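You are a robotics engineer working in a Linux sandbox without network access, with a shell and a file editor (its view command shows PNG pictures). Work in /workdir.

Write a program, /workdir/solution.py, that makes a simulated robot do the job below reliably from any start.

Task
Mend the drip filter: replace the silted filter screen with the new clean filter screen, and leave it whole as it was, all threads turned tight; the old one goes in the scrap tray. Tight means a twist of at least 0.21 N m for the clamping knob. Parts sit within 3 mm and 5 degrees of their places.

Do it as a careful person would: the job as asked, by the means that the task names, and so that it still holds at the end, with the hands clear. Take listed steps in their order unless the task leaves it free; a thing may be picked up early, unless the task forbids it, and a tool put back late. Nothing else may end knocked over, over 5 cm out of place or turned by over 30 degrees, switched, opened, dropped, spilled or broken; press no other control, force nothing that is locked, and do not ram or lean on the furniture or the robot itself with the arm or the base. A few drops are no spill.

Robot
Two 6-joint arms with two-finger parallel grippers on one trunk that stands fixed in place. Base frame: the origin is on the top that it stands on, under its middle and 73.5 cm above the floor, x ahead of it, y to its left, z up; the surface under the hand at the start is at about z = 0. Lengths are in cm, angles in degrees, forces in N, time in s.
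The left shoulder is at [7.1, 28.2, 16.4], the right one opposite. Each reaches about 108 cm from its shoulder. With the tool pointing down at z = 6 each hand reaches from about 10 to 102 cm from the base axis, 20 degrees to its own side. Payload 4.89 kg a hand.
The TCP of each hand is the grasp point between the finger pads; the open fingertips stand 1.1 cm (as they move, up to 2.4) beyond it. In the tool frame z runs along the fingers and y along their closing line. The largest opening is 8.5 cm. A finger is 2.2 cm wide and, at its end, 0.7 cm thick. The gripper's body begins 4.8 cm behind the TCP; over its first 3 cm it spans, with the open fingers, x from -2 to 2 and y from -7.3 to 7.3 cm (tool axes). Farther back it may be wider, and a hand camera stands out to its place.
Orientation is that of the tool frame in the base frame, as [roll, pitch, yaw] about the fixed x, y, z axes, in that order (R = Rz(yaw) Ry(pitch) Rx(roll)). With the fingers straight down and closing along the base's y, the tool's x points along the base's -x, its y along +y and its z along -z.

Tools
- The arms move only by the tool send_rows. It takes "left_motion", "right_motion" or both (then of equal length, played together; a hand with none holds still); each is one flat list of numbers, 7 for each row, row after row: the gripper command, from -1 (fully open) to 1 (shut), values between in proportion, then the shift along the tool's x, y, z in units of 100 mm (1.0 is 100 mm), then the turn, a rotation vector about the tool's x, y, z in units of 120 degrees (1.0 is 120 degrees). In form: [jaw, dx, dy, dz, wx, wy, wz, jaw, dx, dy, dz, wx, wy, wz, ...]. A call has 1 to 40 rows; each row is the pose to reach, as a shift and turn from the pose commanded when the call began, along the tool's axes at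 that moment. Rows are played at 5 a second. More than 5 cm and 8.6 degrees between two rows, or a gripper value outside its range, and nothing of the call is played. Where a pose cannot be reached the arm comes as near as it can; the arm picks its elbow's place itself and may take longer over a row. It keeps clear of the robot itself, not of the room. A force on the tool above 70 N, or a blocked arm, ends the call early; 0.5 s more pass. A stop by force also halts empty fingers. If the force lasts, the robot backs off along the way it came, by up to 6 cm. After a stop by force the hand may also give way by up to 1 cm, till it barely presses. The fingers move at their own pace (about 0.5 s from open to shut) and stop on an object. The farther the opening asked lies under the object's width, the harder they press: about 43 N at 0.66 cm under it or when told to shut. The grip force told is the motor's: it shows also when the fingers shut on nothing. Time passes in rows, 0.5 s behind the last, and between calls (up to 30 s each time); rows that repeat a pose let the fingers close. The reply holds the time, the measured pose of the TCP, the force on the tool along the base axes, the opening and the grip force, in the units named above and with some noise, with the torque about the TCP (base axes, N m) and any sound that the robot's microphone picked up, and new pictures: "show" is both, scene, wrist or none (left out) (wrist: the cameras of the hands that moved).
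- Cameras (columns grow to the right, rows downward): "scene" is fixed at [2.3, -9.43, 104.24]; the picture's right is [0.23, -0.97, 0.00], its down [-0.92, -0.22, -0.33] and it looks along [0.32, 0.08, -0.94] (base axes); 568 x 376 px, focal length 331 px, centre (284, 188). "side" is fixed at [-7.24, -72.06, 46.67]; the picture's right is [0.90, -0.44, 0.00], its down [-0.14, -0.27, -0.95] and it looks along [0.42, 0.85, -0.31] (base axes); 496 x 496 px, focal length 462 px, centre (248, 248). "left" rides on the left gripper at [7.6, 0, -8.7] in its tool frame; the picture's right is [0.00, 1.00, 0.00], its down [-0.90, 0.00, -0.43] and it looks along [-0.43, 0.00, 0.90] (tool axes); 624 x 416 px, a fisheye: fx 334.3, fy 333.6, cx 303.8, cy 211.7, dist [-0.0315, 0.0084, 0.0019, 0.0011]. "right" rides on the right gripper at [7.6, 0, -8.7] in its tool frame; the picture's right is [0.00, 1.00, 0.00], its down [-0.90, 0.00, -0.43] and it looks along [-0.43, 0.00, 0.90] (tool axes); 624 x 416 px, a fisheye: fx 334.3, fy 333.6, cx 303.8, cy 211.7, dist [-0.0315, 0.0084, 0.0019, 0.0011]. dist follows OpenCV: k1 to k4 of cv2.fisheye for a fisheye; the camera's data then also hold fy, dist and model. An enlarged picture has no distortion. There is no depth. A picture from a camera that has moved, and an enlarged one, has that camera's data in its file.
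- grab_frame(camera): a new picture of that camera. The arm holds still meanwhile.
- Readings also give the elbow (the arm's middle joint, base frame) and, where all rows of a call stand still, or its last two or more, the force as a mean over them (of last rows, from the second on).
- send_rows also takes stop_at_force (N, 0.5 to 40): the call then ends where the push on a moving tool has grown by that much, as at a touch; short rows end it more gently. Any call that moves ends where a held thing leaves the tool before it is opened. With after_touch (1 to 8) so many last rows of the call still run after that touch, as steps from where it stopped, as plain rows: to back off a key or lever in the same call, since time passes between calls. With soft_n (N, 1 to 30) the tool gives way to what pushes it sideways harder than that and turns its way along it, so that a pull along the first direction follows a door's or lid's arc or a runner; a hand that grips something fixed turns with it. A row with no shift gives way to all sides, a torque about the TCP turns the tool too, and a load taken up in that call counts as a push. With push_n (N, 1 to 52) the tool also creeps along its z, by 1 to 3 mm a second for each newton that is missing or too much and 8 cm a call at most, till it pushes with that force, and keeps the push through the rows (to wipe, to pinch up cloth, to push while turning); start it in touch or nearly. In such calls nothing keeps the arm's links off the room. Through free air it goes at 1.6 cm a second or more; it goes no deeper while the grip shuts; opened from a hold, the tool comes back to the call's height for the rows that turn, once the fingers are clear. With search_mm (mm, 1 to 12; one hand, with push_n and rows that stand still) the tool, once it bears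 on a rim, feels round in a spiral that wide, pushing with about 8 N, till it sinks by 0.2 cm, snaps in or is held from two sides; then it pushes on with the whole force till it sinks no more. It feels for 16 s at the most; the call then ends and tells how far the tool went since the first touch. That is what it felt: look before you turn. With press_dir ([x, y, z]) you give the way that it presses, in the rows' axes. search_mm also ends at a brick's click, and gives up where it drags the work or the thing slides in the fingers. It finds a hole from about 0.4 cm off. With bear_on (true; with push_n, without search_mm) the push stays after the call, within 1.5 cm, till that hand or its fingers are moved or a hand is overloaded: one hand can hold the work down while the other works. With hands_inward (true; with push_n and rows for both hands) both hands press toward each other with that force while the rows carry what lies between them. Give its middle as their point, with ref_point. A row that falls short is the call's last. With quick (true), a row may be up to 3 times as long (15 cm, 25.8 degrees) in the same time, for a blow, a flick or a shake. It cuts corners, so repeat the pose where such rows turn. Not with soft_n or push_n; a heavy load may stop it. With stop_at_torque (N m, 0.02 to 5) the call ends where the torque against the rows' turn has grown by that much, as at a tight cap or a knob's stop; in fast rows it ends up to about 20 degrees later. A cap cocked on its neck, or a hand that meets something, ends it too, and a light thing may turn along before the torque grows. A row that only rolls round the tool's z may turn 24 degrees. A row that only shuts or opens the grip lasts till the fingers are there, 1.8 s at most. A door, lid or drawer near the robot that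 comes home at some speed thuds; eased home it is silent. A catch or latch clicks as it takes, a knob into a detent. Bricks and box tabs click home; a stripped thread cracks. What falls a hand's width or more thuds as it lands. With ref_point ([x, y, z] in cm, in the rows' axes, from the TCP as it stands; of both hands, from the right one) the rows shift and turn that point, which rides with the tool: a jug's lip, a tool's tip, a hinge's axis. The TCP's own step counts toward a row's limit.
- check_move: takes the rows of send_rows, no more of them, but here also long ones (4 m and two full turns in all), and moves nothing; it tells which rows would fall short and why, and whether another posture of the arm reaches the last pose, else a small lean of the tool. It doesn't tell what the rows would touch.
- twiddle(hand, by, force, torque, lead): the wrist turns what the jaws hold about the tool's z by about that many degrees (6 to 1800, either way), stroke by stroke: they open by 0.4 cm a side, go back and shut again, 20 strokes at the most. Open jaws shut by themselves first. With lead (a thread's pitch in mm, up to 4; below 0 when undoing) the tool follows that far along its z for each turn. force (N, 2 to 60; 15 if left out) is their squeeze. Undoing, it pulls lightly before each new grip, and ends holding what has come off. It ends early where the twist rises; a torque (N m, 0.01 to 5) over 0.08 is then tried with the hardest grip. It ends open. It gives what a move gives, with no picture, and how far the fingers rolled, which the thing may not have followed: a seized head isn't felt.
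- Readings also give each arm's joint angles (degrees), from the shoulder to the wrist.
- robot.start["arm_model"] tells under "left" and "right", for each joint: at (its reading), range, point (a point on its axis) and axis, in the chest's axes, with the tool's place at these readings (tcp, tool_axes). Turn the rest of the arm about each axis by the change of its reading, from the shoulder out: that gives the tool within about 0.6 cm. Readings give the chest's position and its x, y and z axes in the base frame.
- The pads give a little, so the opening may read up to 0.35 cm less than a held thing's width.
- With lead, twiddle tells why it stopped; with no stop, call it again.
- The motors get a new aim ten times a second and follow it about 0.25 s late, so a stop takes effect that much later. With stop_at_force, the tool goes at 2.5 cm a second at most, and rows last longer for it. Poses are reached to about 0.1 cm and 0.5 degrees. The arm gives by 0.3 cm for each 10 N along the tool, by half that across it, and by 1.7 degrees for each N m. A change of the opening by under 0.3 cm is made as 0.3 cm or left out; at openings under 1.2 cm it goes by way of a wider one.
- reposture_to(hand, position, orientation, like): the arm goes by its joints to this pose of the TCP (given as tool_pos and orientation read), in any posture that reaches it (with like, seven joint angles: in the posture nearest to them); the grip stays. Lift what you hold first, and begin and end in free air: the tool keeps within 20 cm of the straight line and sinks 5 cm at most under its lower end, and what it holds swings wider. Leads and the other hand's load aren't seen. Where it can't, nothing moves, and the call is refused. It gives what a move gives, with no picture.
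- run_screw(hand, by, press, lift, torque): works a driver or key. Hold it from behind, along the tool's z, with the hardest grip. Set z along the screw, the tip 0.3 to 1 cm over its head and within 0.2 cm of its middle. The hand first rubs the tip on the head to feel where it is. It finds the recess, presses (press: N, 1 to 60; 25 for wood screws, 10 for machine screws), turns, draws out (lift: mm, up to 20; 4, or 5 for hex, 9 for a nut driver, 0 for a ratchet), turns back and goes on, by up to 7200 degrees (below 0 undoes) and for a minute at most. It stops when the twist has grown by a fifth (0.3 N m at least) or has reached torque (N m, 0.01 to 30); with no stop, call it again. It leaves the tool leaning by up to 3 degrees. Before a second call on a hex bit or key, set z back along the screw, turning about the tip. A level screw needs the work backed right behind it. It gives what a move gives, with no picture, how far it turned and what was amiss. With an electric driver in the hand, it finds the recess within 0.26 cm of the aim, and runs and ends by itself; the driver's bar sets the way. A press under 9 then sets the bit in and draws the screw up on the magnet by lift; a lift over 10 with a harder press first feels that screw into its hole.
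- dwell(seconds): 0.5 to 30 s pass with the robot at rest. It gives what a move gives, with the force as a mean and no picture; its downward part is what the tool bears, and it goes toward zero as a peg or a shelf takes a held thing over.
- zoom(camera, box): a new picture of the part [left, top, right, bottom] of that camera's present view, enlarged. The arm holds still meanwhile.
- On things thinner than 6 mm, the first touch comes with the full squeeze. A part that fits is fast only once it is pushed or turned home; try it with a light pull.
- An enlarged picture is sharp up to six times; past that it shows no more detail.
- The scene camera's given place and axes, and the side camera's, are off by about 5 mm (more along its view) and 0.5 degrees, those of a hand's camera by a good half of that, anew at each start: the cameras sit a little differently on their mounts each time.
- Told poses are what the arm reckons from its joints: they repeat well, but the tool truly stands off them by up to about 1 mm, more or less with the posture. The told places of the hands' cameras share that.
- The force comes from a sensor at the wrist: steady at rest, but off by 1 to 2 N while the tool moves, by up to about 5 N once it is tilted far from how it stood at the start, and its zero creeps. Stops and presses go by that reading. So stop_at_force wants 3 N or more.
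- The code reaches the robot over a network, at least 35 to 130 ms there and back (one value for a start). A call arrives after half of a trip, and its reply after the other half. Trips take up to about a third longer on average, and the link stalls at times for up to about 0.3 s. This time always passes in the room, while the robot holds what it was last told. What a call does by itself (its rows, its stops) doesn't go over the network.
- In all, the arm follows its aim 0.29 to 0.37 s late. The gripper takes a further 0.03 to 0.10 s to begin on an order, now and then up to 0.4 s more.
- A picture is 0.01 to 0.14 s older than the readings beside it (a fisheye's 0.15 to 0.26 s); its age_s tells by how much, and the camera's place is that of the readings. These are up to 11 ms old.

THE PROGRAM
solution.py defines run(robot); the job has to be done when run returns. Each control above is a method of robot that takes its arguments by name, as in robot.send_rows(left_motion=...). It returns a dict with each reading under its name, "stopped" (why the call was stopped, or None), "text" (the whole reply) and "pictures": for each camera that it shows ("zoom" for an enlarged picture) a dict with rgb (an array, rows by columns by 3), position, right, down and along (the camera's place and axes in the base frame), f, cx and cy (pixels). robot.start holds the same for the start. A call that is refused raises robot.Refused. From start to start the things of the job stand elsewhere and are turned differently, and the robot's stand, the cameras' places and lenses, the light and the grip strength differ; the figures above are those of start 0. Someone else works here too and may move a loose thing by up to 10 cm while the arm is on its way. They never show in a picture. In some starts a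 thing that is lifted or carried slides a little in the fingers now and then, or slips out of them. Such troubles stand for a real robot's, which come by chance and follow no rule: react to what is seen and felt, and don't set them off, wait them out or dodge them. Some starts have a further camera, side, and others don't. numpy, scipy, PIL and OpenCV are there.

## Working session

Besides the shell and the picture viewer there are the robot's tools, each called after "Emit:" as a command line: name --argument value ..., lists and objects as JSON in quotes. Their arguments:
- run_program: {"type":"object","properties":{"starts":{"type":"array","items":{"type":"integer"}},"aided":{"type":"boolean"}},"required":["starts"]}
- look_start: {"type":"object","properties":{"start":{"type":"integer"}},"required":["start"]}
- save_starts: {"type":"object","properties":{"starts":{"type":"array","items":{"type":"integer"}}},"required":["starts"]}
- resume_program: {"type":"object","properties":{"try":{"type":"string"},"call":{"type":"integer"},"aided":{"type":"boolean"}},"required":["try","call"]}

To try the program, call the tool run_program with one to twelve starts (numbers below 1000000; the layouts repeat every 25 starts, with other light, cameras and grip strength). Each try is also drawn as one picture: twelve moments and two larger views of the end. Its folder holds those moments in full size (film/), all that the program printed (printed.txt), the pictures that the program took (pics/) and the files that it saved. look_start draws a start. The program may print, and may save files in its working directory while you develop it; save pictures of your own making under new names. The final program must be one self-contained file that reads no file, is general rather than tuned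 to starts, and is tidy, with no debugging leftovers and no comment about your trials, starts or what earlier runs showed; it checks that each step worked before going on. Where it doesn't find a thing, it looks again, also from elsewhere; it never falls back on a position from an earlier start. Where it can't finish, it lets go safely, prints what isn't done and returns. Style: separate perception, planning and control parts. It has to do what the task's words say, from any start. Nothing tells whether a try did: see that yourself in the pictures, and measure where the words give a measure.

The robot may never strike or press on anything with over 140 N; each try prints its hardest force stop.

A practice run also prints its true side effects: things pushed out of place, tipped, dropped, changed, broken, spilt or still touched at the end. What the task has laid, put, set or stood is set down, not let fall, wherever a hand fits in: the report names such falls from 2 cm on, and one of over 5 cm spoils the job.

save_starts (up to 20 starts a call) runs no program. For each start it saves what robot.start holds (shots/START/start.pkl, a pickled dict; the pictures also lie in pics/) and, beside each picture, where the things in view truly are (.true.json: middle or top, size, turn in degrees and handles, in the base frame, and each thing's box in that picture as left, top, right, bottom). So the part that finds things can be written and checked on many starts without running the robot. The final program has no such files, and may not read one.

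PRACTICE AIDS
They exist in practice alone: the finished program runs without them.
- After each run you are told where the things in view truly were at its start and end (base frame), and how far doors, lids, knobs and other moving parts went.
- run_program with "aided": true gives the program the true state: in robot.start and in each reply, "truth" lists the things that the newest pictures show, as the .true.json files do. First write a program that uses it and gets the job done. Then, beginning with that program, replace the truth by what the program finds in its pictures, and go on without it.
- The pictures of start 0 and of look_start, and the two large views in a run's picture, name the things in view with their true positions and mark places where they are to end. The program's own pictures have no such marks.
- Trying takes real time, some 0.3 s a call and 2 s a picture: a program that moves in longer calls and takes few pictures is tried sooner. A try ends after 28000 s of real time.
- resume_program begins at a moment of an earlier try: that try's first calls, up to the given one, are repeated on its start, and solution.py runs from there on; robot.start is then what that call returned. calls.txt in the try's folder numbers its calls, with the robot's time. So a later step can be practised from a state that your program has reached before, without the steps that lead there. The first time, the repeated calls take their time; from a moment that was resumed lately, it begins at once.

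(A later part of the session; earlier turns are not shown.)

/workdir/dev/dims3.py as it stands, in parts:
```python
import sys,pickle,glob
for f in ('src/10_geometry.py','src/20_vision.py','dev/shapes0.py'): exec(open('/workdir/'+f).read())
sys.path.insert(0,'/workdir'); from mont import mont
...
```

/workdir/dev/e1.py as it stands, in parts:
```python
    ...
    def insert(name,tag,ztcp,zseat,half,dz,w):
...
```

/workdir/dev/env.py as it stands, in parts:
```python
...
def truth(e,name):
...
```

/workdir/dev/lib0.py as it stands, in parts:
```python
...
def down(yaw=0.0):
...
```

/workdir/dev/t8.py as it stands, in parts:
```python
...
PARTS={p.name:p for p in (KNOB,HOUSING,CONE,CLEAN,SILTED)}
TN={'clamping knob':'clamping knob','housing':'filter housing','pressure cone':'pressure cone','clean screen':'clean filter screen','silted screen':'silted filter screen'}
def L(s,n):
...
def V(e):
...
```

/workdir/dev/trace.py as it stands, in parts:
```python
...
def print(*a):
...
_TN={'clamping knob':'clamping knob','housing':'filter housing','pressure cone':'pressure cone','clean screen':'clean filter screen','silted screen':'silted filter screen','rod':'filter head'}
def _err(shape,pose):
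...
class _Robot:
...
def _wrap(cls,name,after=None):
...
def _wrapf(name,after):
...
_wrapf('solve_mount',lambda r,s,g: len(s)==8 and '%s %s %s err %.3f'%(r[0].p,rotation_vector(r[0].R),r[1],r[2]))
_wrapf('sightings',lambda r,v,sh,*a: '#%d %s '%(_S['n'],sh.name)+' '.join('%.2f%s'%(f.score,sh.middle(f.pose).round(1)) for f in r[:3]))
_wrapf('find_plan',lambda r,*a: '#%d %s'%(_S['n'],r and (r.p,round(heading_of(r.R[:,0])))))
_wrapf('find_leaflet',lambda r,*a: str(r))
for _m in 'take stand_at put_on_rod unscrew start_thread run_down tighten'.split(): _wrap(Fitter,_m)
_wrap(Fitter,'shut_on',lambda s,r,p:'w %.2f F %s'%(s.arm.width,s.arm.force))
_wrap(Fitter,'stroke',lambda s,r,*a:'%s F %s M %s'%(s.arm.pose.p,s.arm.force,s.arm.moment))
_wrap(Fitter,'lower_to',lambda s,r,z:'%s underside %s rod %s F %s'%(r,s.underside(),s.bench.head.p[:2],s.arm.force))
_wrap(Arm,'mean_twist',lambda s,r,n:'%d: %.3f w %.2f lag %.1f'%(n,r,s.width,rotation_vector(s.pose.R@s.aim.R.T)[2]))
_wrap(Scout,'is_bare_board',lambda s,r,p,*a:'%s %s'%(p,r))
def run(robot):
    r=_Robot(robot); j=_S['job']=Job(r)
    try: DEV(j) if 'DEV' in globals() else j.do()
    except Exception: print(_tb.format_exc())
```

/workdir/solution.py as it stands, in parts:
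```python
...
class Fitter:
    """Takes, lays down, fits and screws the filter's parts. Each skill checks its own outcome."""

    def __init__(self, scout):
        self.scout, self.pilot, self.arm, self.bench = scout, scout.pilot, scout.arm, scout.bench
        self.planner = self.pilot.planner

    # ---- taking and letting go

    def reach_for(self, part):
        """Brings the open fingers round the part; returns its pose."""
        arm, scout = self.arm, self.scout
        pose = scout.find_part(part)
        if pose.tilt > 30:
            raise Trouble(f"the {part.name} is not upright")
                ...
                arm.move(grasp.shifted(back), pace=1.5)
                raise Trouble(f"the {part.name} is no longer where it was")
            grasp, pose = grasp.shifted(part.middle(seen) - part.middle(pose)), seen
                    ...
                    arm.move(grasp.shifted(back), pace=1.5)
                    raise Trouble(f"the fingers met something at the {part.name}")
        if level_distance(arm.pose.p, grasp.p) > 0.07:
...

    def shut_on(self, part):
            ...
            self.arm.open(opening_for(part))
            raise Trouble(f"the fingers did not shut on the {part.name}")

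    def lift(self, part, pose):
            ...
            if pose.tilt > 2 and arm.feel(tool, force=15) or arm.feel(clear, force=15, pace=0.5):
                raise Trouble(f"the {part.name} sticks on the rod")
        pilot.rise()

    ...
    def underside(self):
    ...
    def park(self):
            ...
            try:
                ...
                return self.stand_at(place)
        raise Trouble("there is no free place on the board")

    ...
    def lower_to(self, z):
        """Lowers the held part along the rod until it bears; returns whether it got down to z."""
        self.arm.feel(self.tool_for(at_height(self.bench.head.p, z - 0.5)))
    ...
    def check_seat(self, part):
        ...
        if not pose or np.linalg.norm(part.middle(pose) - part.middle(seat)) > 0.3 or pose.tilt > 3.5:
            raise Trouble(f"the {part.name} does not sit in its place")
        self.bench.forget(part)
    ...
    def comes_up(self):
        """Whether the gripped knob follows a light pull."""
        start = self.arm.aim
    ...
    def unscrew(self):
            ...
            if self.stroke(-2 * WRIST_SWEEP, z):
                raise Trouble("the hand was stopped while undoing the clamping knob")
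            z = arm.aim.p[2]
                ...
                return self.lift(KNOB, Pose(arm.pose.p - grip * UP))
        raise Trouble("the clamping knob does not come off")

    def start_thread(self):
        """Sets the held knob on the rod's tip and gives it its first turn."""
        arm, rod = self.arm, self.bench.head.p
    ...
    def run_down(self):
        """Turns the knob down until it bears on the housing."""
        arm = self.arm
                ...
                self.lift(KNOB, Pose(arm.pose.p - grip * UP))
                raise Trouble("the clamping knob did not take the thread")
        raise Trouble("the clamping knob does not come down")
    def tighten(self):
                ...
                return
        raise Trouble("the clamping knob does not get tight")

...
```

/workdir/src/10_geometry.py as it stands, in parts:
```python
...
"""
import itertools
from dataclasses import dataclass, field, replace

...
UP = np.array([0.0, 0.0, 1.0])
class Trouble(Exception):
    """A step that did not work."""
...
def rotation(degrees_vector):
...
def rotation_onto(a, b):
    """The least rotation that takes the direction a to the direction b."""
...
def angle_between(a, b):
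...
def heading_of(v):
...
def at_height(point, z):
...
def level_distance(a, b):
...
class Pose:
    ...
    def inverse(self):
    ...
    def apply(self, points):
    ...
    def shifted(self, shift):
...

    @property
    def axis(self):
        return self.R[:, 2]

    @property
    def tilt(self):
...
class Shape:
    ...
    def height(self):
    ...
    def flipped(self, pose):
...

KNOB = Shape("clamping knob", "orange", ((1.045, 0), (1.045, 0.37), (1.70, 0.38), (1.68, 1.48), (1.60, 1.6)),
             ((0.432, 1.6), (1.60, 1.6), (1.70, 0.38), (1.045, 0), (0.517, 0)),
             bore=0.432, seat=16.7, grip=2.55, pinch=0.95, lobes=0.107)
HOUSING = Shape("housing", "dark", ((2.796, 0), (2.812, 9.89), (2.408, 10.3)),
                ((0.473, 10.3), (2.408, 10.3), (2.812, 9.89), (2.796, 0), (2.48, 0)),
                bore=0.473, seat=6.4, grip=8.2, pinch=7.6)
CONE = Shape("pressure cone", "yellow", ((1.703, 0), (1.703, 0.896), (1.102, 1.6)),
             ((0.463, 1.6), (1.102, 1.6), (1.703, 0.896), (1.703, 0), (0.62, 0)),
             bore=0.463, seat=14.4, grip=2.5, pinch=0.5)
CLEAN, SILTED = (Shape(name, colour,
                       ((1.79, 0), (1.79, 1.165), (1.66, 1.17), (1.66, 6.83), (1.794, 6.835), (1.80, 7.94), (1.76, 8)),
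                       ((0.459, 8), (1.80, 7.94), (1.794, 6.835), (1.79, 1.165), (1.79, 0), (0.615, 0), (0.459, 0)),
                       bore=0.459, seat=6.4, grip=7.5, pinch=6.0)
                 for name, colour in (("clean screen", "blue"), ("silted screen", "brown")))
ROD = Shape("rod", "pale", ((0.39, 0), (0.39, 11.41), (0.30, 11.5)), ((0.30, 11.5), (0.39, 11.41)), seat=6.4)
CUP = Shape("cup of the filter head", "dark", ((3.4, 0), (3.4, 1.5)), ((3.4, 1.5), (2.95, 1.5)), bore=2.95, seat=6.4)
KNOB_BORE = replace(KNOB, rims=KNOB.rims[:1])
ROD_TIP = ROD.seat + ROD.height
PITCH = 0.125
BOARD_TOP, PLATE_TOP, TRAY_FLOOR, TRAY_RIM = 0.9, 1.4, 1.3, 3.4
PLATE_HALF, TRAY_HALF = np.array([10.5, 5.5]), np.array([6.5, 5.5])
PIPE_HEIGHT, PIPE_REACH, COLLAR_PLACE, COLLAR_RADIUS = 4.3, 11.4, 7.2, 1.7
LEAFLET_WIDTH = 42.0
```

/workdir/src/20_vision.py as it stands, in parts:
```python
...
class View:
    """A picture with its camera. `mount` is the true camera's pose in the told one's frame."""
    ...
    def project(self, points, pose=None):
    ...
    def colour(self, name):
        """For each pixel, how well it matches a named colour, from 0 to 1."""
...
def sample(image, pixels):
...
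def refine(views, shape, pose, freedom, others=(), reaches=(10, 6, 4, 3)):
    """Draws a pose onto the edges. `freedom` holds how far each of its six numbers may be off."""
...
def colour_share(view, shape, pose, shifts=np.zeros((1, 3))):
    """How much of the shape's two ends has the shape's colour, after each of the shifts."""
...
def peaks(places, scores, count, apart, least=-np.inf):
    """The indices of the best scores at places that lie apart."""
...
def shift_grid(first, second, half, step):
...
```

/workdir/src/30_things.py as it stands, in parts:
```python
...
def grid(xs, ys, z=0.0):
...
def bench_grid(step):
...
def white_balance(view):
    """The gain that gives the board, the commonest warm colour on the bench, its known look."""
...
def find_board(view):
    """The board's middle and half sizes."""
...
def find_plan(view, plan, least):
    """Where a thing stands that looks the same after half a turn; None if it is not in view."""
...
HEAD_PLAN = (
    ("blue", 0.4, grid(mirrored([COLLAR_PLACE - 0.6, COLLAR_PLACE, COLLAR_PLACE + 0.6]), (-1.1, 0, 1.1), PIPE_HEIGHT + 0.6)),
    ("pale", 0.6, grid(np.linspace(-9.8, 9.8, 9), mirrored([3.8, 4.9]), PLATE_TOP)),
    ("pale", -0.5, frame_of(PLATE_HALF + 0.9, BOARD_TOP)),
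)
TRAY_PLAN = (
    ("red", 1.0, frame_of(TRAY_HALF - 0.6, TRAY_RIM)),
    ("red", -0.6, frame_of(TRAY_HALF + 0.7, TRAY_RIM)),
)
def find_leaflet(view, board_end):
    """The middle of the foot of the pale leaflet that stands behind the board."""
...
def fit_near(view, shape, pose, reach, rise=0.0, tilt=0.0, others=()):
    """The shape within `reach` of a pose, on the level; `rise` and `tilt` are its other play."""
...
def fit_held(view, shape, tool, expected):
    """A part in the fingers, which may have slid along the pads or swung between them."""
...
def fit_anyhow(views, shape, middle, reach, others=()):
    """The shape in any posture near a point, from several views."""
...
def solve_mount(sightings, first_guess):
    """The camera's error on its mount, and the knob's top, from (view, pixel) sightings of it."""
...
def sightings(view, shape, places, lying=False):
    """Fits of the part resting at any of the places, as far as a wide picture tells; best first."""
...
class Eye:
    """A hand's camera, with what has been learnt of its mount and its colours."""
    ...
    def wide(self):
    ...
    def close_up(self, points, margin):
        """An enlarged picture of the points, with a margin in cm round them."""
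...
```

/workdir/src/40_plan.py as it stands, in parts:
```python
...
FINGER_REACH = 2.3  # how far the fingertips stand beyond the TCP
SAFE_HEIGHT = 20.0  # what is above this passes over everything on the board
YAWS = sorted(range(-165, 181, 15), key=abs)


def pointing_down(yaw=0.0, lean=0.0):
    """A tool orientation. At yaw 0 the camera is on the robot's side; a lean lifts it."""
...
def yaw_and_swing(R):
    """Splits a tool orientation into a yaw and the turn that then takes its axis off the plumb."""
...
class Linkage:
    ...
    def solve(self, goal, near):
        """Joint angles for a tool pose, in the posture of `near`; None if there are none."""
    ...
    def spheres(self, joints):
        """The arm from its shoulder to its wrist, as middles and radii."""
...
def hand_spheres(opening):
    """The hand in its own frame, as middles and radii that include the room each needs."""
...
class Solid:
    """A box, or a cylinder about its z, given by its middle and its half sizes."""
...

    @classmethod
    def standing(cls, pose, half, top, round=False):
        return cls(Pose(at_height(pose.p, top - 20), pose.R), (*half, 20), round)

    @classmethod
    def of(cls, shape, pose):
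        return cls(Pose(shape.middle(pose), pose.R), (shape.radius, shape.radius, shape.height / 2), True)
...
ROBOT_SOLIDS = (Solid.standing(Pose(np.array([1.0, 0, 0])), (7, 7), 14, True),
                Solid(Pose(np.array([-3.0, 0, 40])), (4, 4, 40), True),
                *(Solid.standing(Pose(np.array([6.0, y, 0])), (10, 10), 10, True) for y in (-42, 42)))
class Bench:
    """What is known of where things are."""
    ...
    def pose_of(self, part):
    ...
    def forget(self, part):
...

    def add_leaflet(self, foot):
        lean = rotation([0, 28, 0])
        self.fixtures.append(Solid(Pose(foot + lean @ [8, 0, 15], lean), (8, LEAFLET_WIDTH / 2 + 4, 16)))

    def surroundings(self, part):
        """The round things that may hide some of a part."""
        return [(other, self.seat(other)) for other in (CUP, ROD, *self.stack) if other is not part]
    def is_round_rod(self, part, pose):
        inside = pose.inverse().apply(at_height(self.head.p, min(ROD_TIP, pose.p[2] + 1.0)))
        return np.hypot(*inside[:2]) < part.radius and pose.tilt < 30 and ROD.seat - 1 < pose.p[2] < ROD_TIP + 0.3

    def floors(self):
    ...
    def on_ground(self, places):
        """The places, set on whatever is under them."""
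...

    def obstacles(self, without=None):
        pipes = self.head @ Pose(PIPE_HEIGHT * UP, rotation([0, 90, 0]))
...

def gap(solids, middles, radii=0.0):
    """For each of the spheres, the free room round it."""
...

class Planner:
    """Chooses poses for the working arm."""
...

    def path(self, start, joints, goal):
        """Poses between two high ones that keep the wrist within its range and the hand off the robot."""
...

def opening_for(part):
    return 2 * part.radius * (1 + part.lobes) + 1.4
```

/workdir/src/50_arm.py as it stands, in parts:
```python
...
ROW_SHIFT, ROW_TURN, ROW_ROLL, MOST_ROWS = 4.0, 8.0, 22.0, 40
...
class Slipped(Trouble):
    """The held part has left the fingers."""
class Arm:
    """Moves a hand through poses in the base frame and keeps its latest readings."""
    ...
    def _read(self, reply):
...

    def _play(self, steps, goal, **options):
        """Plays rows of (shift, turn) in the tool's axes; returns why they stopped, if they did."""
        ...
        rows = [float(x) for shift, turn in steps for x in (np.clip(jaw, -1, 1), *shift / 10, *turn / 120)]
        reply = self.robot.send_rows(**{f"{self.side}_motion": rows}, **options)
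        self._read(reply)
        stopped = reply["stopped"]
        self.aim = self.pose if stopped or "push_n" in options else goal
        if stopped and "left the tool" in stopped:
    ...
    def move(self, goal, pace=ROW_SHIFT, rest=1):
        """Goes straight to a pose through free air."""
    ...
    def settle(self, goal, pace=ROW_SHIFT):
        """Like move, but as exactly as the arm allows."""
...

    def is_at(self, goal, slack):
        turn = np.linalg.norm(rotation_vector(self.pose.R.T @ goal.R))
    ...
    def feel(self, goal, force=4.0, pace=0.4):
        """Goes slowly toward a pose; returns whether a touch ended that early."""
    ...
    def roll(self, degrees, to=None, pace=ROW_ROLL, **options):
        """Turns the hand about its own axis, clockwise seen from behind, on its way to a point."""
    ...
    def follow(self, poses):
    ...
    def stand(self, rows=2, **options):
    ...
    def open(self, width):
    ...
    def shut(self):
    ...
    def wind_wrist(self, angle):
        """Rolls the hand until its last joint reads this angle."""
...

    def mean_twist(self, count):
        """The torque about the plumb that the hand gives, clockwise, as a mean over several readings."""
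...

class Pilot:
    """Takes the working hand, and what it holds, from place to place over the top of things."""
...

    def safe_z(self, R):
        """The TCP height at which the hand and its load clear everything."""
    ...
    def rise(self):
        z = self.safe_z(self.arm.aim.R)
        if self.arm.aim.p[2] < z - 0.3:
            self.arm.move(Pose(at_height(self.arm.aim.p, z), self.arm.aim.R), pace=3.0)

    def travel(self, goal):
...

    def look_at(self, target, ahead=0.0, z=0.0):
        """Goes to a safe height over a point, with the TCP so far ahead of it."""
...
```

```bash
cd /workdir && cp -r src src_bak1 && python3 - <<'EOF'
p='src/10_geometry.py'; s=open(p).read()
s=s.replace('''((1.045, 0), (1.045, 0.37), (1.70, 0.38), (1.68, 1.48), (1.60, 1.6)),
             ((0.432, 1.6), (1.60, 1.6), (1.70, 0.38), (1.045, 0), (0.517, 0)),
             bore=0.432, seat=16.7, grip=2.55, pinch=0.95, lobes=0.107)''','''((1.045, 0), (1.045, 0.37), (1.712, 0.38), (1.69, 1.48), (1.612, 1.6)),
             ((0.434, 1.6), (1.612, 1.6), (1.712, 0.38), (1.045, 0), (0.517, 0)),
             bore=0.434, seat=16.7, grip=2.55, pinch=0.75, lobes=0.107)''')
s=s.replace("(1.66, 1.17), (1.66, 6.83)","(1.70, 1.17), (1.70, 6.83)")
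open(p,'w').write(s)

p='src/40_plan.py'; s=open(p).read()
s=s.replace('''YAWS = sorted(range(-165, 181, 15), key=abs)
''','''UPRIGHT = 30.0      # a part that tilts less than this is taken from above
CAMERA_PLACE = np.array([7.6, 0.0, -8.7])
YAWS = sorted(range(-165, 181, 15), key=abs)
''')
a=s.index('    def add_leaflet'); b=s.index('    def surroundings')
s=s[:a]+'''    def add_leaflet(self, foot):
        lean, half_width = rotation([0, 28, 0]), LEAFLET_WIDTH / 2 + 2
        self.fixtures += [Solid(Pose(foot + lean @ [8, 0, 15], lean), (8, half_width, 16)),
                          Solid.standing(Pose(foot + [17, 0, 0]), (15, half_width), 3)]

'''+s[b:]
s=s.replace("and pose.tilt < 30 and","and pose.tilt < UPRIGHT and")
a=s.index('    def obstacles(self'); b=s.index('def gap(')
s=s[:a]+'''    def furniture(self):
        """The solids that are no parts."""
        pipes = self.head @ Pose(PIPE_HEIGHT * UP, rotation([0, 90, 0]))
        solids = [*self.fixtures, Solid(pipes, (COLLAR_RADIUS, COLLAR_RADIUS, PIPE_REACH), True),
                  Solid.standing(self.head, (5.5, 2.4), PIPE_HEIGHT),
                  Solid.standing(self.head, (CUP.radius, CUP.radius), CUP.seat + CUP.height, True)]
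        for side in (*np.diag(TRAY_HALF - 0.2), *-np.diag(TRAY_HALF - 0.2)):
            solids.append(Solid.standing(self.tray @ Pose(at_height(side, 0)), TRAY_HALF - np.abs(side), TRAY_RIM))
        return solids

    def obstacles(self, without=None):
        solids, pose = self.furniture(), self.pose_of(without)
        if pose is None or not self.is_round_rod(without, pose):
            solids += [Solid.of(part, self.seat(part)) for part in (ROD, *self.stack)]
        return solids + [Solid.of(part, pose) for part, pose in self.loose.items() if part is not without]

    def open_ground(self):
        """Places where a part may have come to rest."""
        places = self.on_ground(bench_grid(0.8))
        return places[gap(self.furniture(), places + 2.8 * UP) > 0]


'''+s[b:]
a=s.index('class Planner'); b=s.index('    def path(self')
s=s[:a]+'''def opening_for(part):
    return 2 * part.radius * (1 + part.lobes) + 1.4


def lean_for(hold):
    """The hand's lean that stands a held part upright, or lays one level that is upside down."""
    lean = float(np.degrees(np.arctan2(hold.axis[0], -hold.axis[2])))
    return lean - 90 * np.sign(lean) if abs(lean) > 90 else lean


def resting_on(point, part, hold, R):
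    """The tool pose, of about the orientation R, at which the held part rests on a point."""
    if angle_between(R @ hold.axis, UP) < 45:
        R = rotation_onto(R @ hold.axis, UP) @ R
    lowest = (hold.apply(part.outline()) @ R.T)[:, 2].min()
    return Pose(point - at_height(R @ part.middle(hold), lowest), R)


def is_in_tray(part, pose, tray):
    outline = tray.inverse().apply(pose.apply(part.outline()))
    return np.all(np.abs(outline[:, :2]) < TRAY_HALF + 0.3) and outline[:, 2].min() < TRAY_FLOOR + 0.6


class Planner:
    """Chooses poses for the working arm."""

    def __init__(self, bench, arm):
        self.bench, self.linkage, self.posture = bench, arm.linkage, arm.joints

    def joints_at(self, tool):
        return self.linkage.solve(tool, self.posture)

    def room(self, tool, opening, without=None):
        """How near the hand and arm come to any obstacle; below 0 where the pose will not do."""
        middles, radii = hand_spheres(opening)
        obstacles = self.bench.obstacles(without)
        room = gap(obstacles, tool.apply(middles), radii).min()
        if room < 0:
            return room
        joints = self.joints_at(tool)
        if joints is None or self.joints_at(Pose(at_height(tool.p, SAFE_HEIGHT + 8), tool.R)) is None:
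            return -np.inf
        around = obstacles[len(ROBOT_SOLIDS):] + self.bench.floors()
        return min(room, gap(around, *self.linkage.spheres(joints)).min())

    def roomiest(self, tools, opening, without=None, enough=1.5):
        """The first of the tool poses with enough room, else the one with the most."""
        best, most = None, 0.0
        for tool in tools:
            room = self.room(tool, opening, without)
            if room > most:
                best, most = tool, room
            if room > enough:
                break
        if best is None:
            raise Trouble("there is no room for the hand")
        return best

    def over_floor(self, tool, opening):
        """The tool pose, raised as far as the hand needs to clear what is under it."""
        middles, radii = hand_spheres(opening)
        return tool.shifted(max(0.0, 0.12 - gap(self.bench.floors(), tool.apply(middles), radii).min()) * UP)

    def grasps_from_above(self, part, pose):
        lean = rotation_onto(UP, pose.axis) if pose.tilt > 2 else np.eye(3)
        for yaw in YAWS:
            yield self.over_floor(Pose(pose.apply(part.grip * UP), lean @ pointing_down(yaw)), opening_for(part))

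    def grasps_to_turn(self, part, pose):
        """Leaning grasps on a fallen part, from which the hand can give it a quarter turn toward upright."""
        upside_down, opening = pose.tilt > 110, opening_for(part)
        turn = pose.tilt - 90 * upside_down
        pinch = pose.apply((part.height - part.pinch if upside_down and part.is_long else part.pinch) * UP)
        sides = YAWS if pose.tilt > 172 else [heading_of(pose.axis)]
        for share, camera_up, side in itertools.product((0.5, 0.4, 0.6, 0.3, 0.7, 0.2, 0.8), (1, -1), sides):
            R = pointing_down(side + 90 - 90 * camera_up, camera_up * share * turn)
            tool = self.over_floor(Pose(pinch - 0.8 * R[:, 2], R), opening)
            hold, (across, _, along) = tool.inverse() @ pose, tool.inverse().apply(pinch)
            turned = resting_on(at_height(self.bench.board.p, PLATE_TOP), part, hold, pointing_down(0, lean_for(hold)))
            if abs(across) < 0.85 and along < FINGER_REACH - 0.3 and self.over_floor(turned, opening).p[2] < turned.p[2] + 1:
                yield tool

    def grasp(self, part, pose):
        grasps = self.grasps_from_above if pose.tilt < UPRIGHT else self.grasps_to_turn
        return self.roomiest(grasps(part, pose), opening_for(part), part)

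    def set_down(self, part, hold, place):
        """The tool pose at which the held part, or else a fingertip, just rests on a place."""
        tools = (resting_on(place, part, hold, pointing_down(yaw, lean_for(hold))) for yaw in YAWS)
        return self.roomiest((self.over_floor(tool, opening_for(part)) for tool in tools), opening_for(part), part)

    def sees(self, tool, target, part):
        """Whether the line from the hand's camera to a target passes the arm and the obstacles."""
        joints = self.joints_at(tool)
        if joints is None:
            return False
        sight = np.linspace(tool.apply(CAMERA_PLACE), target, 10)[1:-2]
        shoulder = [Solid.ball(middle, radius) for middle, radius in zip(*self.linkage.spheres(joints))][:3]
        return gap(self.bench.obstacles(part) + shoulder, sight).min() > 0.5

    def viewpoint(self, target, z, offset, opening, part=None):
        """A plumb hand at a height, its TCP ahead of and beside the target by `offset`, seen from its camera."""
        tools = [Pose(at_height(target, z) + rotation(yaw * UP) @ at_height(offset, 0), pointing_down(yaw)) for yaw in YAWS]
        clear = (tool for tool in tools if self.sees(tool, target, part))
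        return self.roomiest(itertools.chain(clear, tools), opening, part)

    def free_places(self, part, hold):
        """Places on the board to set the held part down and take it again; the roomy and near ones first."""
        bench = self.bench
        places = bench.board.apply(grid(*(np.arange(5 - half, half - 5, 2.0) for half in bench.board_half), BOARD_TOP))
        obstacles = bench.obstacles(part) + bench.floors()[2:]
        room = np.min([gap(obstacles, places), gap(obstacles, places + 9 * UP) - 2, gap(ROBOT_SOLIDS, places) - 6], axis=0)
        merit = np.minimum(room, 10) - 0.1 * np.linalg.norm(places - bench.head.p, axis=1)
        for place in places[peaks(places, np.where(room > 3, merit, -np.inf), 12, 5.0)]:
            try:
                self.grasp(part, self.set_down(part, hold, place) @ hold)
            except Trouble:
                continue
            yield place

'''+s[b:]
a=s.rindex('\n\ndef opening_for'); s=s[:a]+'\n\n'
s=s.replace('''    @classmethod
    def of(cls, shape, pose):''','''    @classmethod
    def ball(cls, middle, radius):
        return cls(Pose(middle), (radius, radius, radius), True)

    @classmethod
    def of(cls, shape, pose):''')
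open(p,'w').write(s)

p='src/50_arm.py'; s=open(p).read()
s=s.replace('''    def _play(self, steps, goal, **options):''','''    def _order(self, control, **arguments):
        """Works one of the robot's controls; returns why it stopped, if it did."""
        try:
            reply = control(**arguments)
        except self.robot.Refused as refusal:
            raise Trouble(f"the robot refused: {refusal}") from refusal
        self._read(reply)
        return reply["stopped"]

    def _play(self, steps, goal, **options):''')
s=s.replace('''        reply = self.robot.send_rows(**{f"{self.side}_motion": rows}, **options)
        self._read(reply)
        stopped = reply["stopped"]
''','''        stopped = self._order(self.robot.send_rows, **{f"{self.side}_motion": rows}, **options)
''')
a=s.index('    def mean_twist'); b=s.index('class Pilot')
s=s[:a]+'''    def twist_to(self, torque):
        """Turns what is between the fingers clockwise, stroke by stroke; returns whether it took that torque."""
        stopped = self._order(self.robot.twiddle, hand=self.side, by=180, force=30, torque=torque, lead=10 * PITCH)
        self.aim, self.opening = self.pose, self.width
        return "torque asked" in (stopped or "")


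'''+s[b:]
a=s.index('    def look_at(self')
s=s[:a]+'''    def look_at(self, target, offset=(0, 0), z=0.0, part=None):
        """Goes to a safe height over a point, with the TCP so far ahead of it and beside it."""
        z = max(z, self.safe_z(pointing_down()))
        self.travel(self.planner.viewpoint(target, z, offset, self.arm.width, part))


'''
s=s.replace('''    def safe_z(self, R):''','''    @property
    def load_pose(self):
        return self.arm.pose @ self.hold

    def safe_z(self, R):''')
open(p,'w').write(s)
EOF
cat > src/60_scout.py <<'EOF'
# ======================================================================================
# Control: going to look
# ======================================================================================

OVERVIEWS = ((40, 6, 52), (28, -10, 50), (30, 28, 50), (46, 34, 50))
CALIBRATION_POSES = (((0, 0, 30), 0), ((7.6, 0, 28), 0), ((7.6, 0, 22.5), 0), ((0, 6, 24), 0), ((0, -6, 24), 0),
                     ((0, 0, 22.5), -90), ((0, 0, 22.5), 90), ((0, 0, 22.5), 0))
SIDE_LOOKS = ((-2, 0), (5, 9), (5, -9), (6, 0))
STRAIGHT_DOWN = CAMERA_PLACE[:2]  # the offset that puts the camera right over what it looks at


def is_convincing(fit, upright=True):
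    """A part that is seen from the side shows its edges less well."""
    return fit.score > (0.55 if upright else 0.4)


class Scout:
    """Takes the hand's camera where it can see, and keeps the bench's record up to date."""

    def __init__(self, eye, pilot, bench):
        self.eye, self.pilot, self.arm, self.bench = eye, pilot, pilot.arm, bench

    # ---- the things that stay

    def overviews(self):
        """Wide pictures straight down on the bench, from one place after another."""
        R = pointing_down(lean=25.5)
        for place in OVERVIEWS:
            self.pilot.travel(Pose(np.array(place, float) - R @ CAMERA_PLACE, R))
            yield self.eye.wide()

    def survey(self):
        bench = self.bench
        for view in self.overviews():
            if bench.board is None:
                try:
                    view.gain = self.eye.gain = white_balance(view)
                    bench.board, bench.board_half = find_board(view)
                except Trouble:
                    continue
                board_end = bench.board.p[0] + np.abs(bench.board.R[0, :2]) @ bench.board_half
                if (leaflet := find_leaflet(view, board_end - 1)) is not None:
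                    bench.add_leaflet(leaflet)
            bench.head = bench.head or find_plan(view, HEAD_PLAN, 0.6)
            bench.tray = bench.tray or find_plan(view, TRAY_PLAN, 0.8)
            if bench.head and bench.tray:
                for fit in sightings(view, CLEAN, bench.open_ground())[:1]:
                    bench.loose[CLEAN] = fit.pose
                return
        raise Trouble("the board, the filter or the scrap tray was not found")

    def find_head(self):
        for view in self.overviews():
            if head := find_plan(view, HEAD_PLAN, 0.6):
                self.bench.head = head
                return
        raise Trouble("the filter was not found")

    def find_tray(self):
        self.pilot.look_at(self.bench.tray.p, (5, 0), z=30.0)
        for view in itertools.chain([self.eye.wide()], self.overviews()):
            if tray := find_plan(view, TRAY_PLAN, 0.8):
                self.bench.tray = tray
                return
        raise Trouble("the scrap tray was not found")

    def note_rod(self, point):
        self.bench.head = Pose(at_height(point, 0), self.bench.head.R)

    def find_rod(self):
        """Measures the rod's place from straight above it."""
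        for attempt in range(3):
            if attempt:
                self.find_head()
            seat = self.bench.seat(ROD)
            self.pilot.look_at(ROD.top(seat), STRAIGHT_DOWN)
            fit = fit_near(self.eye.close_up(ROD.top(seat)[None], 1.9), ROD, seat, 1.3)
            if fit.score > 0.65:
                return self.note_rod(fit.pose.p)
        raise Trouble("the rod was not found")

    def calibrate(self):
        """Learns how the camera sits on the hand by looking at the clamping knob from all round."""
        knob, seen = self.bench.seat(KNOB), []
        for offset, yaw in CALIBRATION_POSES:
            self.pilot.travel(Pose(at_height(knob.p, 0) + offset, pointing_down(yaw)))
            view = self.eye.close_up(knob.apply(KNOB.outline()), 1.2)
            fit = fit_near(view, KNOB, knob, 1.6)
            if fit.score < 0.3:
                break
            bore = refine([view], KNOB_BORE, fit.pose, (0.2, 0.2, 0, 0, 0, 0), reaches=(6, 4, 3))
            seen.append((view, view.project(KNOB.top(bore.pose))))
            self.eye.mount, top, error = solve_mount(seen, knob.p)
            knob = Pose(at_height(top, KNOB.seat))
            if len(seen) == len(CALIBRATION_POSES) and error < 0.03:
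                return self.note_rod(top)
        self.eye.mount = None
        self.find_head()
        raise Trouble("the views of the clamping knob do not agree")

    def is_bare_board(self, place, radius):
        self.pilot.look_at(place, STRAIGHT_DOWN)
        view, points = self.eye.wide(), place + shift_grid([1, 0, 0], [0, 1, 0], radius, 0.5)
        load = cv2.convexHull(view.project(self.pilot.load_pose.apply(self.pilot.load.outline())).astype(np.float32))
        pixels = view.project(points)
        hidden = np.array([cv2.pointPolygonTest(load, tuple(pixel), True) > -4 for pixel in pixels])
        return np.maximum(sample(view.colour("wood"), pixels), hidden).mean() > 0.9

    # ---- the parts

    def confirm(self, part, pose, reach):
        """The part's pose, if a close-up from here shows it near the given one; else None."""
        view = self.eye.close_up(pose.apply(part.outline()), reach)
        fit = fit_near(view, part, pose, reach, 0.3, 2.0, self.bench.surroundings(part))
        return fit.pose if is_convincing(fit, pose.tilt < UPRIGHT) else None

    def look_for(self, part, pose):
        self.pilot.look_at(part.middle(pose), part=part)
        return self.confirm(part, pose, 1.8)

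    def examine(self, part, middle):
        """The part's pose, in whatever posture, if views from three sides show it near a point; else None."""
        views = []
        for offset in SIDE_LOOKS:
            if len(views) < 3:
                with contextlib.suppress(Trouble):
                    self.pilot.look_at(middle, offset, part=part)
                    views.append(self.eye.close_up(middle[None], part.height / 2 + 3.5))
        if len(views) < 2:
            return None
        fit = fit_anyhow(views, part, middle, 1.8, self.bench.surroundings(part))
        if not is_convincing(fit, False) or max(colour_share(view, part, fit.pose)[0] for view in views) < 0.35:
            return None
        return part.flipped(fit.pose) if part is SILTED and fit.pose.tilt > 90 else fit.pose

    def search(self, part):
        """Looks for a part all over the bench, and on the rod."""
        bench, tried = self.bench, []
        for view in self.overviews():
            poses = [fit.pose for fit in sightings(view, part, bench.open_ground(), lying=True)[:2]]
            if colour_share(view, part, bench.seat(part))[0] > 0.25:
                poses.insert(0 if not poses or bench.may_be_on_rod else 1, bench.seat(part))
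            for middle in map(part.middle, poses):
                if sum(np.linalg.norm(middle - other) < 1.5 for other in tried) < 2:
                    tried.append(middle)
                    if pose := self.examine(part, middle):
                        return pose
        raise Trouble(f"the {part.name} was not found")

    def find_part(self, part):
        """The part's pose; the hand is left at a safe height over it."""
        bench = self.bench
        known = bench.pose_of(part)
        pose = known and self.look_for(part, known)
        if not pose and part in bench.stack:
            self.find_head()
            pose = self.look_for(part, bench.seat(part))
        if not pose:
            bench.forget(part)
            pose = self.search(part)
        if part in bench.stack:
            self.note_rod(pose.p)
        else:
            bench.loose[part] = pose
        return pose

    def check_hold(self):
        """Measures how the held part sits in the fingers; returns whether the picture showed that."""
        part, tool, expected = self.pilot.load, self.arm.pose, self.pilot.load_pose
        if self.arm.width < part.radius:
            raise Slipped(f"the {part.name} is no longer in the fingers")
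        fit = fit_held(self.eye.close_up(expected.apply(part.outline()), 0.9), part, tool, expected)
        if seen := is_convincing(fit, self.pilot.holds_from_above):
            self.pilot.hold = tool.inverse() @ fit.pose
        return seen


EOF
python3 - <<'EOF'
p='/workdir/src/60_scout.py'; s=open(p).read()
s=s.replace('''                poses.insert(0 if not poses or bench.may_be_on_rod else 1, bench.seat(part))
''','''                poses.insert(0, bench.seat(part))
''')
open(p,'w').write(s)
p='/workdir/src/50_arm.py'; s=open(p).read()
s=s.replace('''    def safe_z(self, R):''','''    @property
    def holds_from_above(self):
        return angle_between(self.hold.axis, -UP) < 20

    def safe_z(self, R):''')
open(p,'w').write(s)
p='/workdir/src/10_geometry.py'; s=open(p).read()
s=s.replace("import itertools\n","import contextlib\nimport itertools\n")
open(p,'w').write(s)
EOF
cat > src/70_job.py <<'EOF'
# ======================================================================================
# Control: handling the parts
# ======================================================================================

WRIST_SWEEP = 155.0        # a stroke takes the last joint from this angle to its opposite
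THREAD_MOUTH = 17.45       # the height of the knob's underside where its thread begins to take
TIGHTENING_TORQUE = 0.37   # N m; the knob counts as tight from 0.21 on


class Fitter:
    """Takes, lays down, fits and screws the filter's parts. Each skill checks its own outcome."""

    def __init__(self, scout):
        self.scout, self.pilot, self.arm, self.bench = scout, scout.pilot, scout.arm, scout.bench
        self.planner = self.pilot.planner

    # ---- taking and letting go

    def reach_for(self, part, pose):
        """Brings the open fingers round a part; returns its pose as seen from there."""
        arm, scout = self.arm, self.scout
        grasp = self.planner.grasp(part, pose)
        top = max(pose.apply(part.outline())[:, 2].max(), ROD_TIP * self.bench.is_round_rod(part, pose))
        back = (pose.axis if 2 < pose.tilt < UPRIGHT else UP) * (top + FINGER_REACH + 1.2 - grasp.p[2])
        arm.open(opening_for(part))
        self.pilot.travel(grasp.shifted(back))
        seen = scout.confirm(part, pose, 1.2)
        if seen is None:
            raise Trouble(f"the {part.name} is no longer where it was")
        grasp = self.planner.over_floor(grasp.shifted(part.middle(seen) - part.middle(pose)), arm.opening)
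        arm.settle(grasp.shifted(back))
        if arm.feel(grasp) and arm.pose.p[2] > grasp.p[2] + 0.3:
            raise Trouble(f"the fingers met something at the {part.name}")
        pose = scout.confirm(part, seen, 0.6) or seen
        centred = Pose(at_height(grasp.p + part.middle(pose) - part.middle(seen), arm.aim.p[2]), grasp.R)
        if level_distance(arm.pose.p, centred.p) > 0.07:
            arm.settle(centred)
        return pose

    def shut_on(self, part):
        self.arm.shut()
        if not 1.7 * part.radius < self.arm.width < 2.1 * part.radius:
            raise Trouble(f"the fingers did not shut on the {part.name}")

    def lift(self):
        """Lifts the held part; one that is round the rod is drawn straight off it."""
        part, pose = self.pilot.load, self.pilot.load_pose
        if self.bench.is_round_rod(part, pose):
            tool = self.over_rod(pose.p[2] + 0.3) if pose.tilt > 2 else self.arm.aim
            clear = tool.shifted((ROD_TIP + 0.5 - pose.p[2]) * UP)
            if pose.tilt > 2 and self.arm.feel(tool, force=12) or self.arm.feel(clear, force=8, pace=0.5):
                self.let_go()
                raise Trouble(f"the {part.name} sticks on the rod")
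        self.pilot.rise()

    def pick_up(self, part):
        pose = self.reach_for(part, self.scout.find_part(part))
        self.shut_on(part)
        if part is KNOB and self.bench.is_round_rod(part, pose):
            pose = self.unscrew(pose)
        self.note_load(part, pose)
        self.lift()

    def note_load(self, part, pose):
        self.bench.forget(part)
        self.pilot.load, self.pilot.hold = part, self.arm.pose.inverse() @ pose

    def take(self, part):
        """Ends with the part held from above. One that has fallen over is stood up first."""
        for _ in range(6):
            if self.pilot.load is None:
                self.pick_up(part)
            if self.pilot.holds_from_above:
                return
            self.park()
            pose = self.bench.loose[part]
            if pose.tilt < UPRIGHT:
                self.bench.loose[part] = self.scout.examine(part, part.middle(pose)) or pose
        raise Trouble(f"the {part.name} could not be stood upright")

    def note_release(self):
        self.bench.loose[self.pilot.load] = self.pilot.load_pose
        self.pilot.load = None

    def let_go(self):
        self.arm.open(opening_for(self.pilot.load))
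        self.note_release()
        self.pilot.rise()

    def recover(self, slipped):
        """After a trouble: takes the hand back to a safe height, open unless it carries a part."""
        if slipped:
            self.pilot.load = None
            self.arm.stand(8)
        if self.pilot.load:
            return self.lift()
        if self.arm.opening == 0:
            self.arm.open(self.arm.width + 1.8)
        self.pilot.rise()

    # ---- laying down

    def set_down(self, place):
        part, arm, pilot = self.pilot.load, self.arm, self.pilot
        self.scout.check_hold()
        pilot.travel(self.planner.set_down(part, pilot.hold, place).shifted(3.2 * UP))
        self.scout.check_hold()
        tool = self.planner.over_floor(resting_on(place, part, pilot.hold, arm.aim.R), arm.width)
        arm.settle(tool.shifted(3.0 * UP))
        if not arm.feel(tool.shifted(-1.0 * UP), force=3.0, pace=0.3):
            raise Trouble(f"nothing bore the {part.name} where it was to stand")
        if arm.pose.p[2] > tool.p[2] + 0.5:
            self.scout.check_hold()
            if resting_on(place, part, pilot.hold, arm.aim.R).p[2] < arm.pose.p[2] - 0.8:
                raise Trouble(f"something is in the way of the {part.name}")
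        self.let_go()

    def park(self):
        """Sets the held part down on the board."""
        for place in self.planner.free_places(self.pilot.load, self.pilot.hold):
            if self.scout.is_bare_board(place, 3.0):
                return self.set_down(place)
        raise Trouble("there is no free place on the board")

    def scrap(self):
        self.scout.find_tray()
        self.set_down(at_height(self.bench.tray.p, TRAY_FLOOR))
        if not self.is_scrapped():
            raise Trouble(f"the {SILTED.name} is not in the tray")

    def is_scrapped(self):
        pose = self.scout.find_part(SILTED)
        self.scout.find_tray()
        return is_in_tray(SILTED, pose, self.bench.tray)

    # ---- putting on the rod

    def over_rod(self, z):
        """The tool pose that holds the part upright on the rod's axis, its underside at a height."""
        return resting_on(at_height(self.bench.head.p, z), self.pilot.load, self.pilot.hold, self.arm.aim.R)

    def measure_hold(self):
        """A part whose hold cannot be measured is set down, to be taken afresh."""
        if not self.scout.check_hold():
            name = self.pilot.load.name
            self.park()
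            raise Trouble(f"it was unclear how the {name} sat in the fingers")

    def lower_to(self, z, slack):
        """Lowers the held part along the rod until it bears; returns whether it got down to z."""
        if not self.arm.feel(self.over_rod(z - 0.6)):
            raise Trouble(f"nothing bore the {self.pilot.load.name} on the rod")
        if self.pilot.load_pose.p[2] > z + 0.25:
            self.scout.check_hold()
        return self.pilot.load_pose.p[2] < z + slack

    def slip_onto_rod(self, z, slack, wrist=None):
        """Brings the held part over the rod and down it, until its underside is at a height."""
        arm = self.arm
        self.scout.find_rod()
        self.measure_hold()
        self.pilot.travel(self.over_rod(SAFE_HEIGHT))
        if wrist is not None:
            arm.wind_wrist(wrist)
        self.measure_hold()
        arm.settle(self.over_rod(ROD_TIP + 0.6), pace=1.0)
        if self.lower_to(z, slack):
            return
        arm.settle(self.over_rod(self.pilot.load_pose.p[2] + 0.4))
        if self.lower_to(z, slack):
            return
        arm.stand(push_n=6, search_mm=4)
        if level_distance(self.pilot.load_pose.p, self.bench.head.p) < 0.5:
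            self.scout.note_rod(self.pilot.load_pose.p)
        arm.move(arm.aim.shifted(0.15 * UP))
        if not self.lower_to(z, slack):
            raise Trouble(f"the {self.pilot.load.name} did not go down the rod")

    def put_on_rod(self):
        part = self.pilot.load
        self.slip_onto_rod(part.seat, 0.9)
        self.let_go()
        self.check_seat(part)

    def check_seat(self, part):
        seat = self.bench.seat(part)
        pose = self.scout.look_for(part, seat)
        if not pose or np.linalg.norm(part.middle(pose) - part.middle(seat)) > 0.3 or pose.tilt > 3.5:
            raise Trouble(f"the {part.name} does not sit in its place")
        self.bench.forget(part)
        self.bench.stack.append(part)

    # ---- the clamping knob

    def stroke(self, degrees, z, **options):
        """Turns the gripped knob, following its thread from the TCP height z; returns whether that was stopped."""
        return self.arm.roll(degrees, at_height(self.bench.head.p, z - PITCH * degrees / 360), **options)

    def regrip(self, wrist, z):
        arm = self.arm
        arm.open(opening_for(KNOB))
        arm.wind_wrist(wrist)
        centred = Pose(at_height(self.bench.head.p, z), pointing_down(yaw_and_swing(arm.aim.R)[0]))
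        if not arm.is_at(centred, 0.1):
            arm.settle(centred)
        self.shut_on(KNOB)

    def comes_up(self):
        """Whether the gripped knob follows a light pull."""
        start = self.arm.aim
        if self.arm.feel(start.shifted(0.5 * UP), pace=0.1):
            self.arm.move(start)
            return False
        return True

    def unscrew(self, pose):
        """Undoes the gripped knob until it is free; returns its pose then."""
        arm = self.arm
        z, grip = arm.aim.p[2], arm.aim.p[2] - pose.p[2]
        if pose.p[2] > THREAD_MOUTH - 0.2 and self.comes_up():
            return pose.shifted((arm.pose.p[2] - z) * UP)
        self.scout.note_rod(pose.p)
        for _ in range(14):
            self.regrip(-WRIST_SWEEP, z)
            if self.stroke(-2 * WRIST_SWEEP, z):
                raise Trouble("the hand was stopped while undoing the clamping knob")
            z = arm.aim.p[2]
            if z - grip > THREAD_MOUTH - 0.15 and self.comes_up():
                return Pose(arm.pose.p - grip * UP)
        raise Trouble("the clamping knob does not come off")

    def start_thread(self):
        """Sets the held knob on the rod's tip and gives it its first turn."""
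        self.slip_onto_rod(THREAD_MOUTH, 0.22, wrist=WRIST_SWEEP)
        self.note_release()
        start, rod = self.arm.aim.shifted(-0.08 * UP), self.bench.head.p
        turns = np.linspace(0, 2 * WRIST_SWEEP - 10, MOST_ROWS - 1)
        self.arm.follow([start.turned(rotation(-turn * UP), rod).shifted(-PITCH * turn / 360 * UP) for turn in turns])
        self.arm.open(opening_for(KNOB))
        self.pilot.rise()

    def is_knob_on_thread(self):
        pose = self.scout.find_part(KNOB)
        return self.bench.is_round_rod(KNOB, pose) and pose.tilt < 4 and pose.p[2] < THREAD_MOUTH + 0.25

    def run_down(self):
        """Turns the knob down until it bears on the housing."""
        arm = self.arm
        pose = self.reach_for(KNOB, self.bench.pose_of(KNOB))
        self.scout.note_rod(pose.p)
        z, grip, stalls = arm.aim.p[2], arm.aim.p[2] - pose.p[2], 0
        for stroke in range(14):
            self.regrip(WRIST_SWEEP, z)
            pace = ROW_ROLL if z - grip > KNOB.seat + 0.25 else ROW_TURN
            stalls += bool(self.stroke(2 * WRIST_SWEEP, z, pace=pace, stop_at_torque=0.14))
            z = arm.aim.p[2]
            if stalls and z - grip < KNOB.seat + 0.3:
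                return
            if stalls > 2 or stroke == 0 and self.comes_up():
                break
        self.note_load(KNOB, self.unscrew(Pose(arm.pose.p - grip * UP)))
        raise Trouble("the clamping knob did not run down its thread")

    def tighten(self):
        """Tightens the knob between the fingers, and tries that torque once more with a fresh grip."""
        self.arm.open(opening_for(KNOB))
        self.arm.wind_wrist(60.0)
        reached = 0
        for _ in range(4):
            reached += self.arm.twist_to(TIGHTENING_TORQUE)
            if reached == 2:
                self.arm.open(opening_for(KNOB))
                return self.pilot.rise()
        raise Trouble("the clamping knob does not get tight")

    def screw_on(self):
        if self.pilot.load or not self.is_knob_on_thread():
            self.take(KNOB)
            self.start_thread()
            if not self.is_knob_on_thread():
                raise Trouble("the clamping knob did not take the thread")
        self.run_down()
        self.tighten()
        self.check_seat(KNOB)


EOF
cat > src/80_run.py <<'EOF'
# ======================================================================================
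# The job
# ======================================================================================

ATTEMPTS = 8
SPARE_ARM_PATH = (((45, -45, 52), -25), ((32, -70, 58), -65), ((19.3, -78, 62), -90))


class Job:
    def __init__(self, robot):
        self.bench = Bench()
        self.arm, self.spare_arm = Arm(robot, "left"), Arm(robot, "right")
        self.pilot = Pilot(self.arm, Planner(self.bench, self.arm))
        self.scout = Scout(Eye(robot, self.arm), self.pilot, self.bench)
        self.fitter = Fitter(self.scout)

    def steps(self):
        fitter = self.fitter
        return [("clear the other arm away", self.make_room),
                ("find the things", self.scout.survey),
                ("calibrate the camera", self.scout.calibrate),
                ("take off the clamping knob", lambda: self.bring(KNOB, fitter.park)),
                ("take off the housing", lambda: self.bring(HOUSING, fitter.park)),
                ("take off the pressure cone", lambda: self.bring(CONE, fitter.park)),
                ("put the silted screen in the scrap tray", lambda: self.bring(SILTED, fitter.scrap)),
                ("fit the clean screen", lambda: self.bring(CLEAN, fitter.put_on_rod)),
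                ("fit the pressure cone", lambda: self.bring(CONE, fitter.put_on_rod)),
                ("fit the housing", lambda: self.bring(HOUSING, fitter.put_on_rod)),
                ("screw the clamping knob tight", fitter.screw_on),
                ("see that the silted screen is still in the tray", self.check_scrap)]

    def make_room(self):
        """Swings the arm that is not needed out to its own side."""
        spare = self.spare_arm
        spare.raise_to(45.0)
        for point, yaw in SPARE_ARM_PATH:
            spare.move(Pose(np.array(point, float), pointing_down(yaw)), rest=0)
        self.bench.fixtures += [Solid.ball(*sphere) for sphere in zip(*spare.linkage.spheres(spare.joints))][:2]
        self.arm.raise_to(40.0)

    def bring(self, part, deliver):
        self.fitter.take(part)
        deliver()

    def check_scrap(self):
        if self.pilot.load or not self.fitter.is_scrapped():
            self.bring(SILTED, self.fitter.scrap)

    def attempt(self, name, step):
        """Tries a step until it has worked; returns whether it has."""
        for _ in range(ATTEMPTS):
            try:
                step()
                return True
            except Trouble as trouble:
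                print(f"While trying to {name}: {trouble}.")
                self.recover(trouble)
        return False

    def recover(self, trouble):
        for _ in range(3):
            try:
                return self.fitter.recover(isinstance(trouble, Slipped))
            except Trouble as further_trouble:
                trouble = further_trouble

    def withdraw(self):
        """Sets down what is still held, and takes the hand clear."""
        if self.pilot.load:
            self.fitter.park()
        self.arm.raise_to(38.0)

    def do(self):
        steps = self.steps()
        while steps and self.attempt(*steps[0]):
            print(f"Done: {steps.pop(0)[0]}.")
        if not self.attempt("take the hand clear", self.withdraw):
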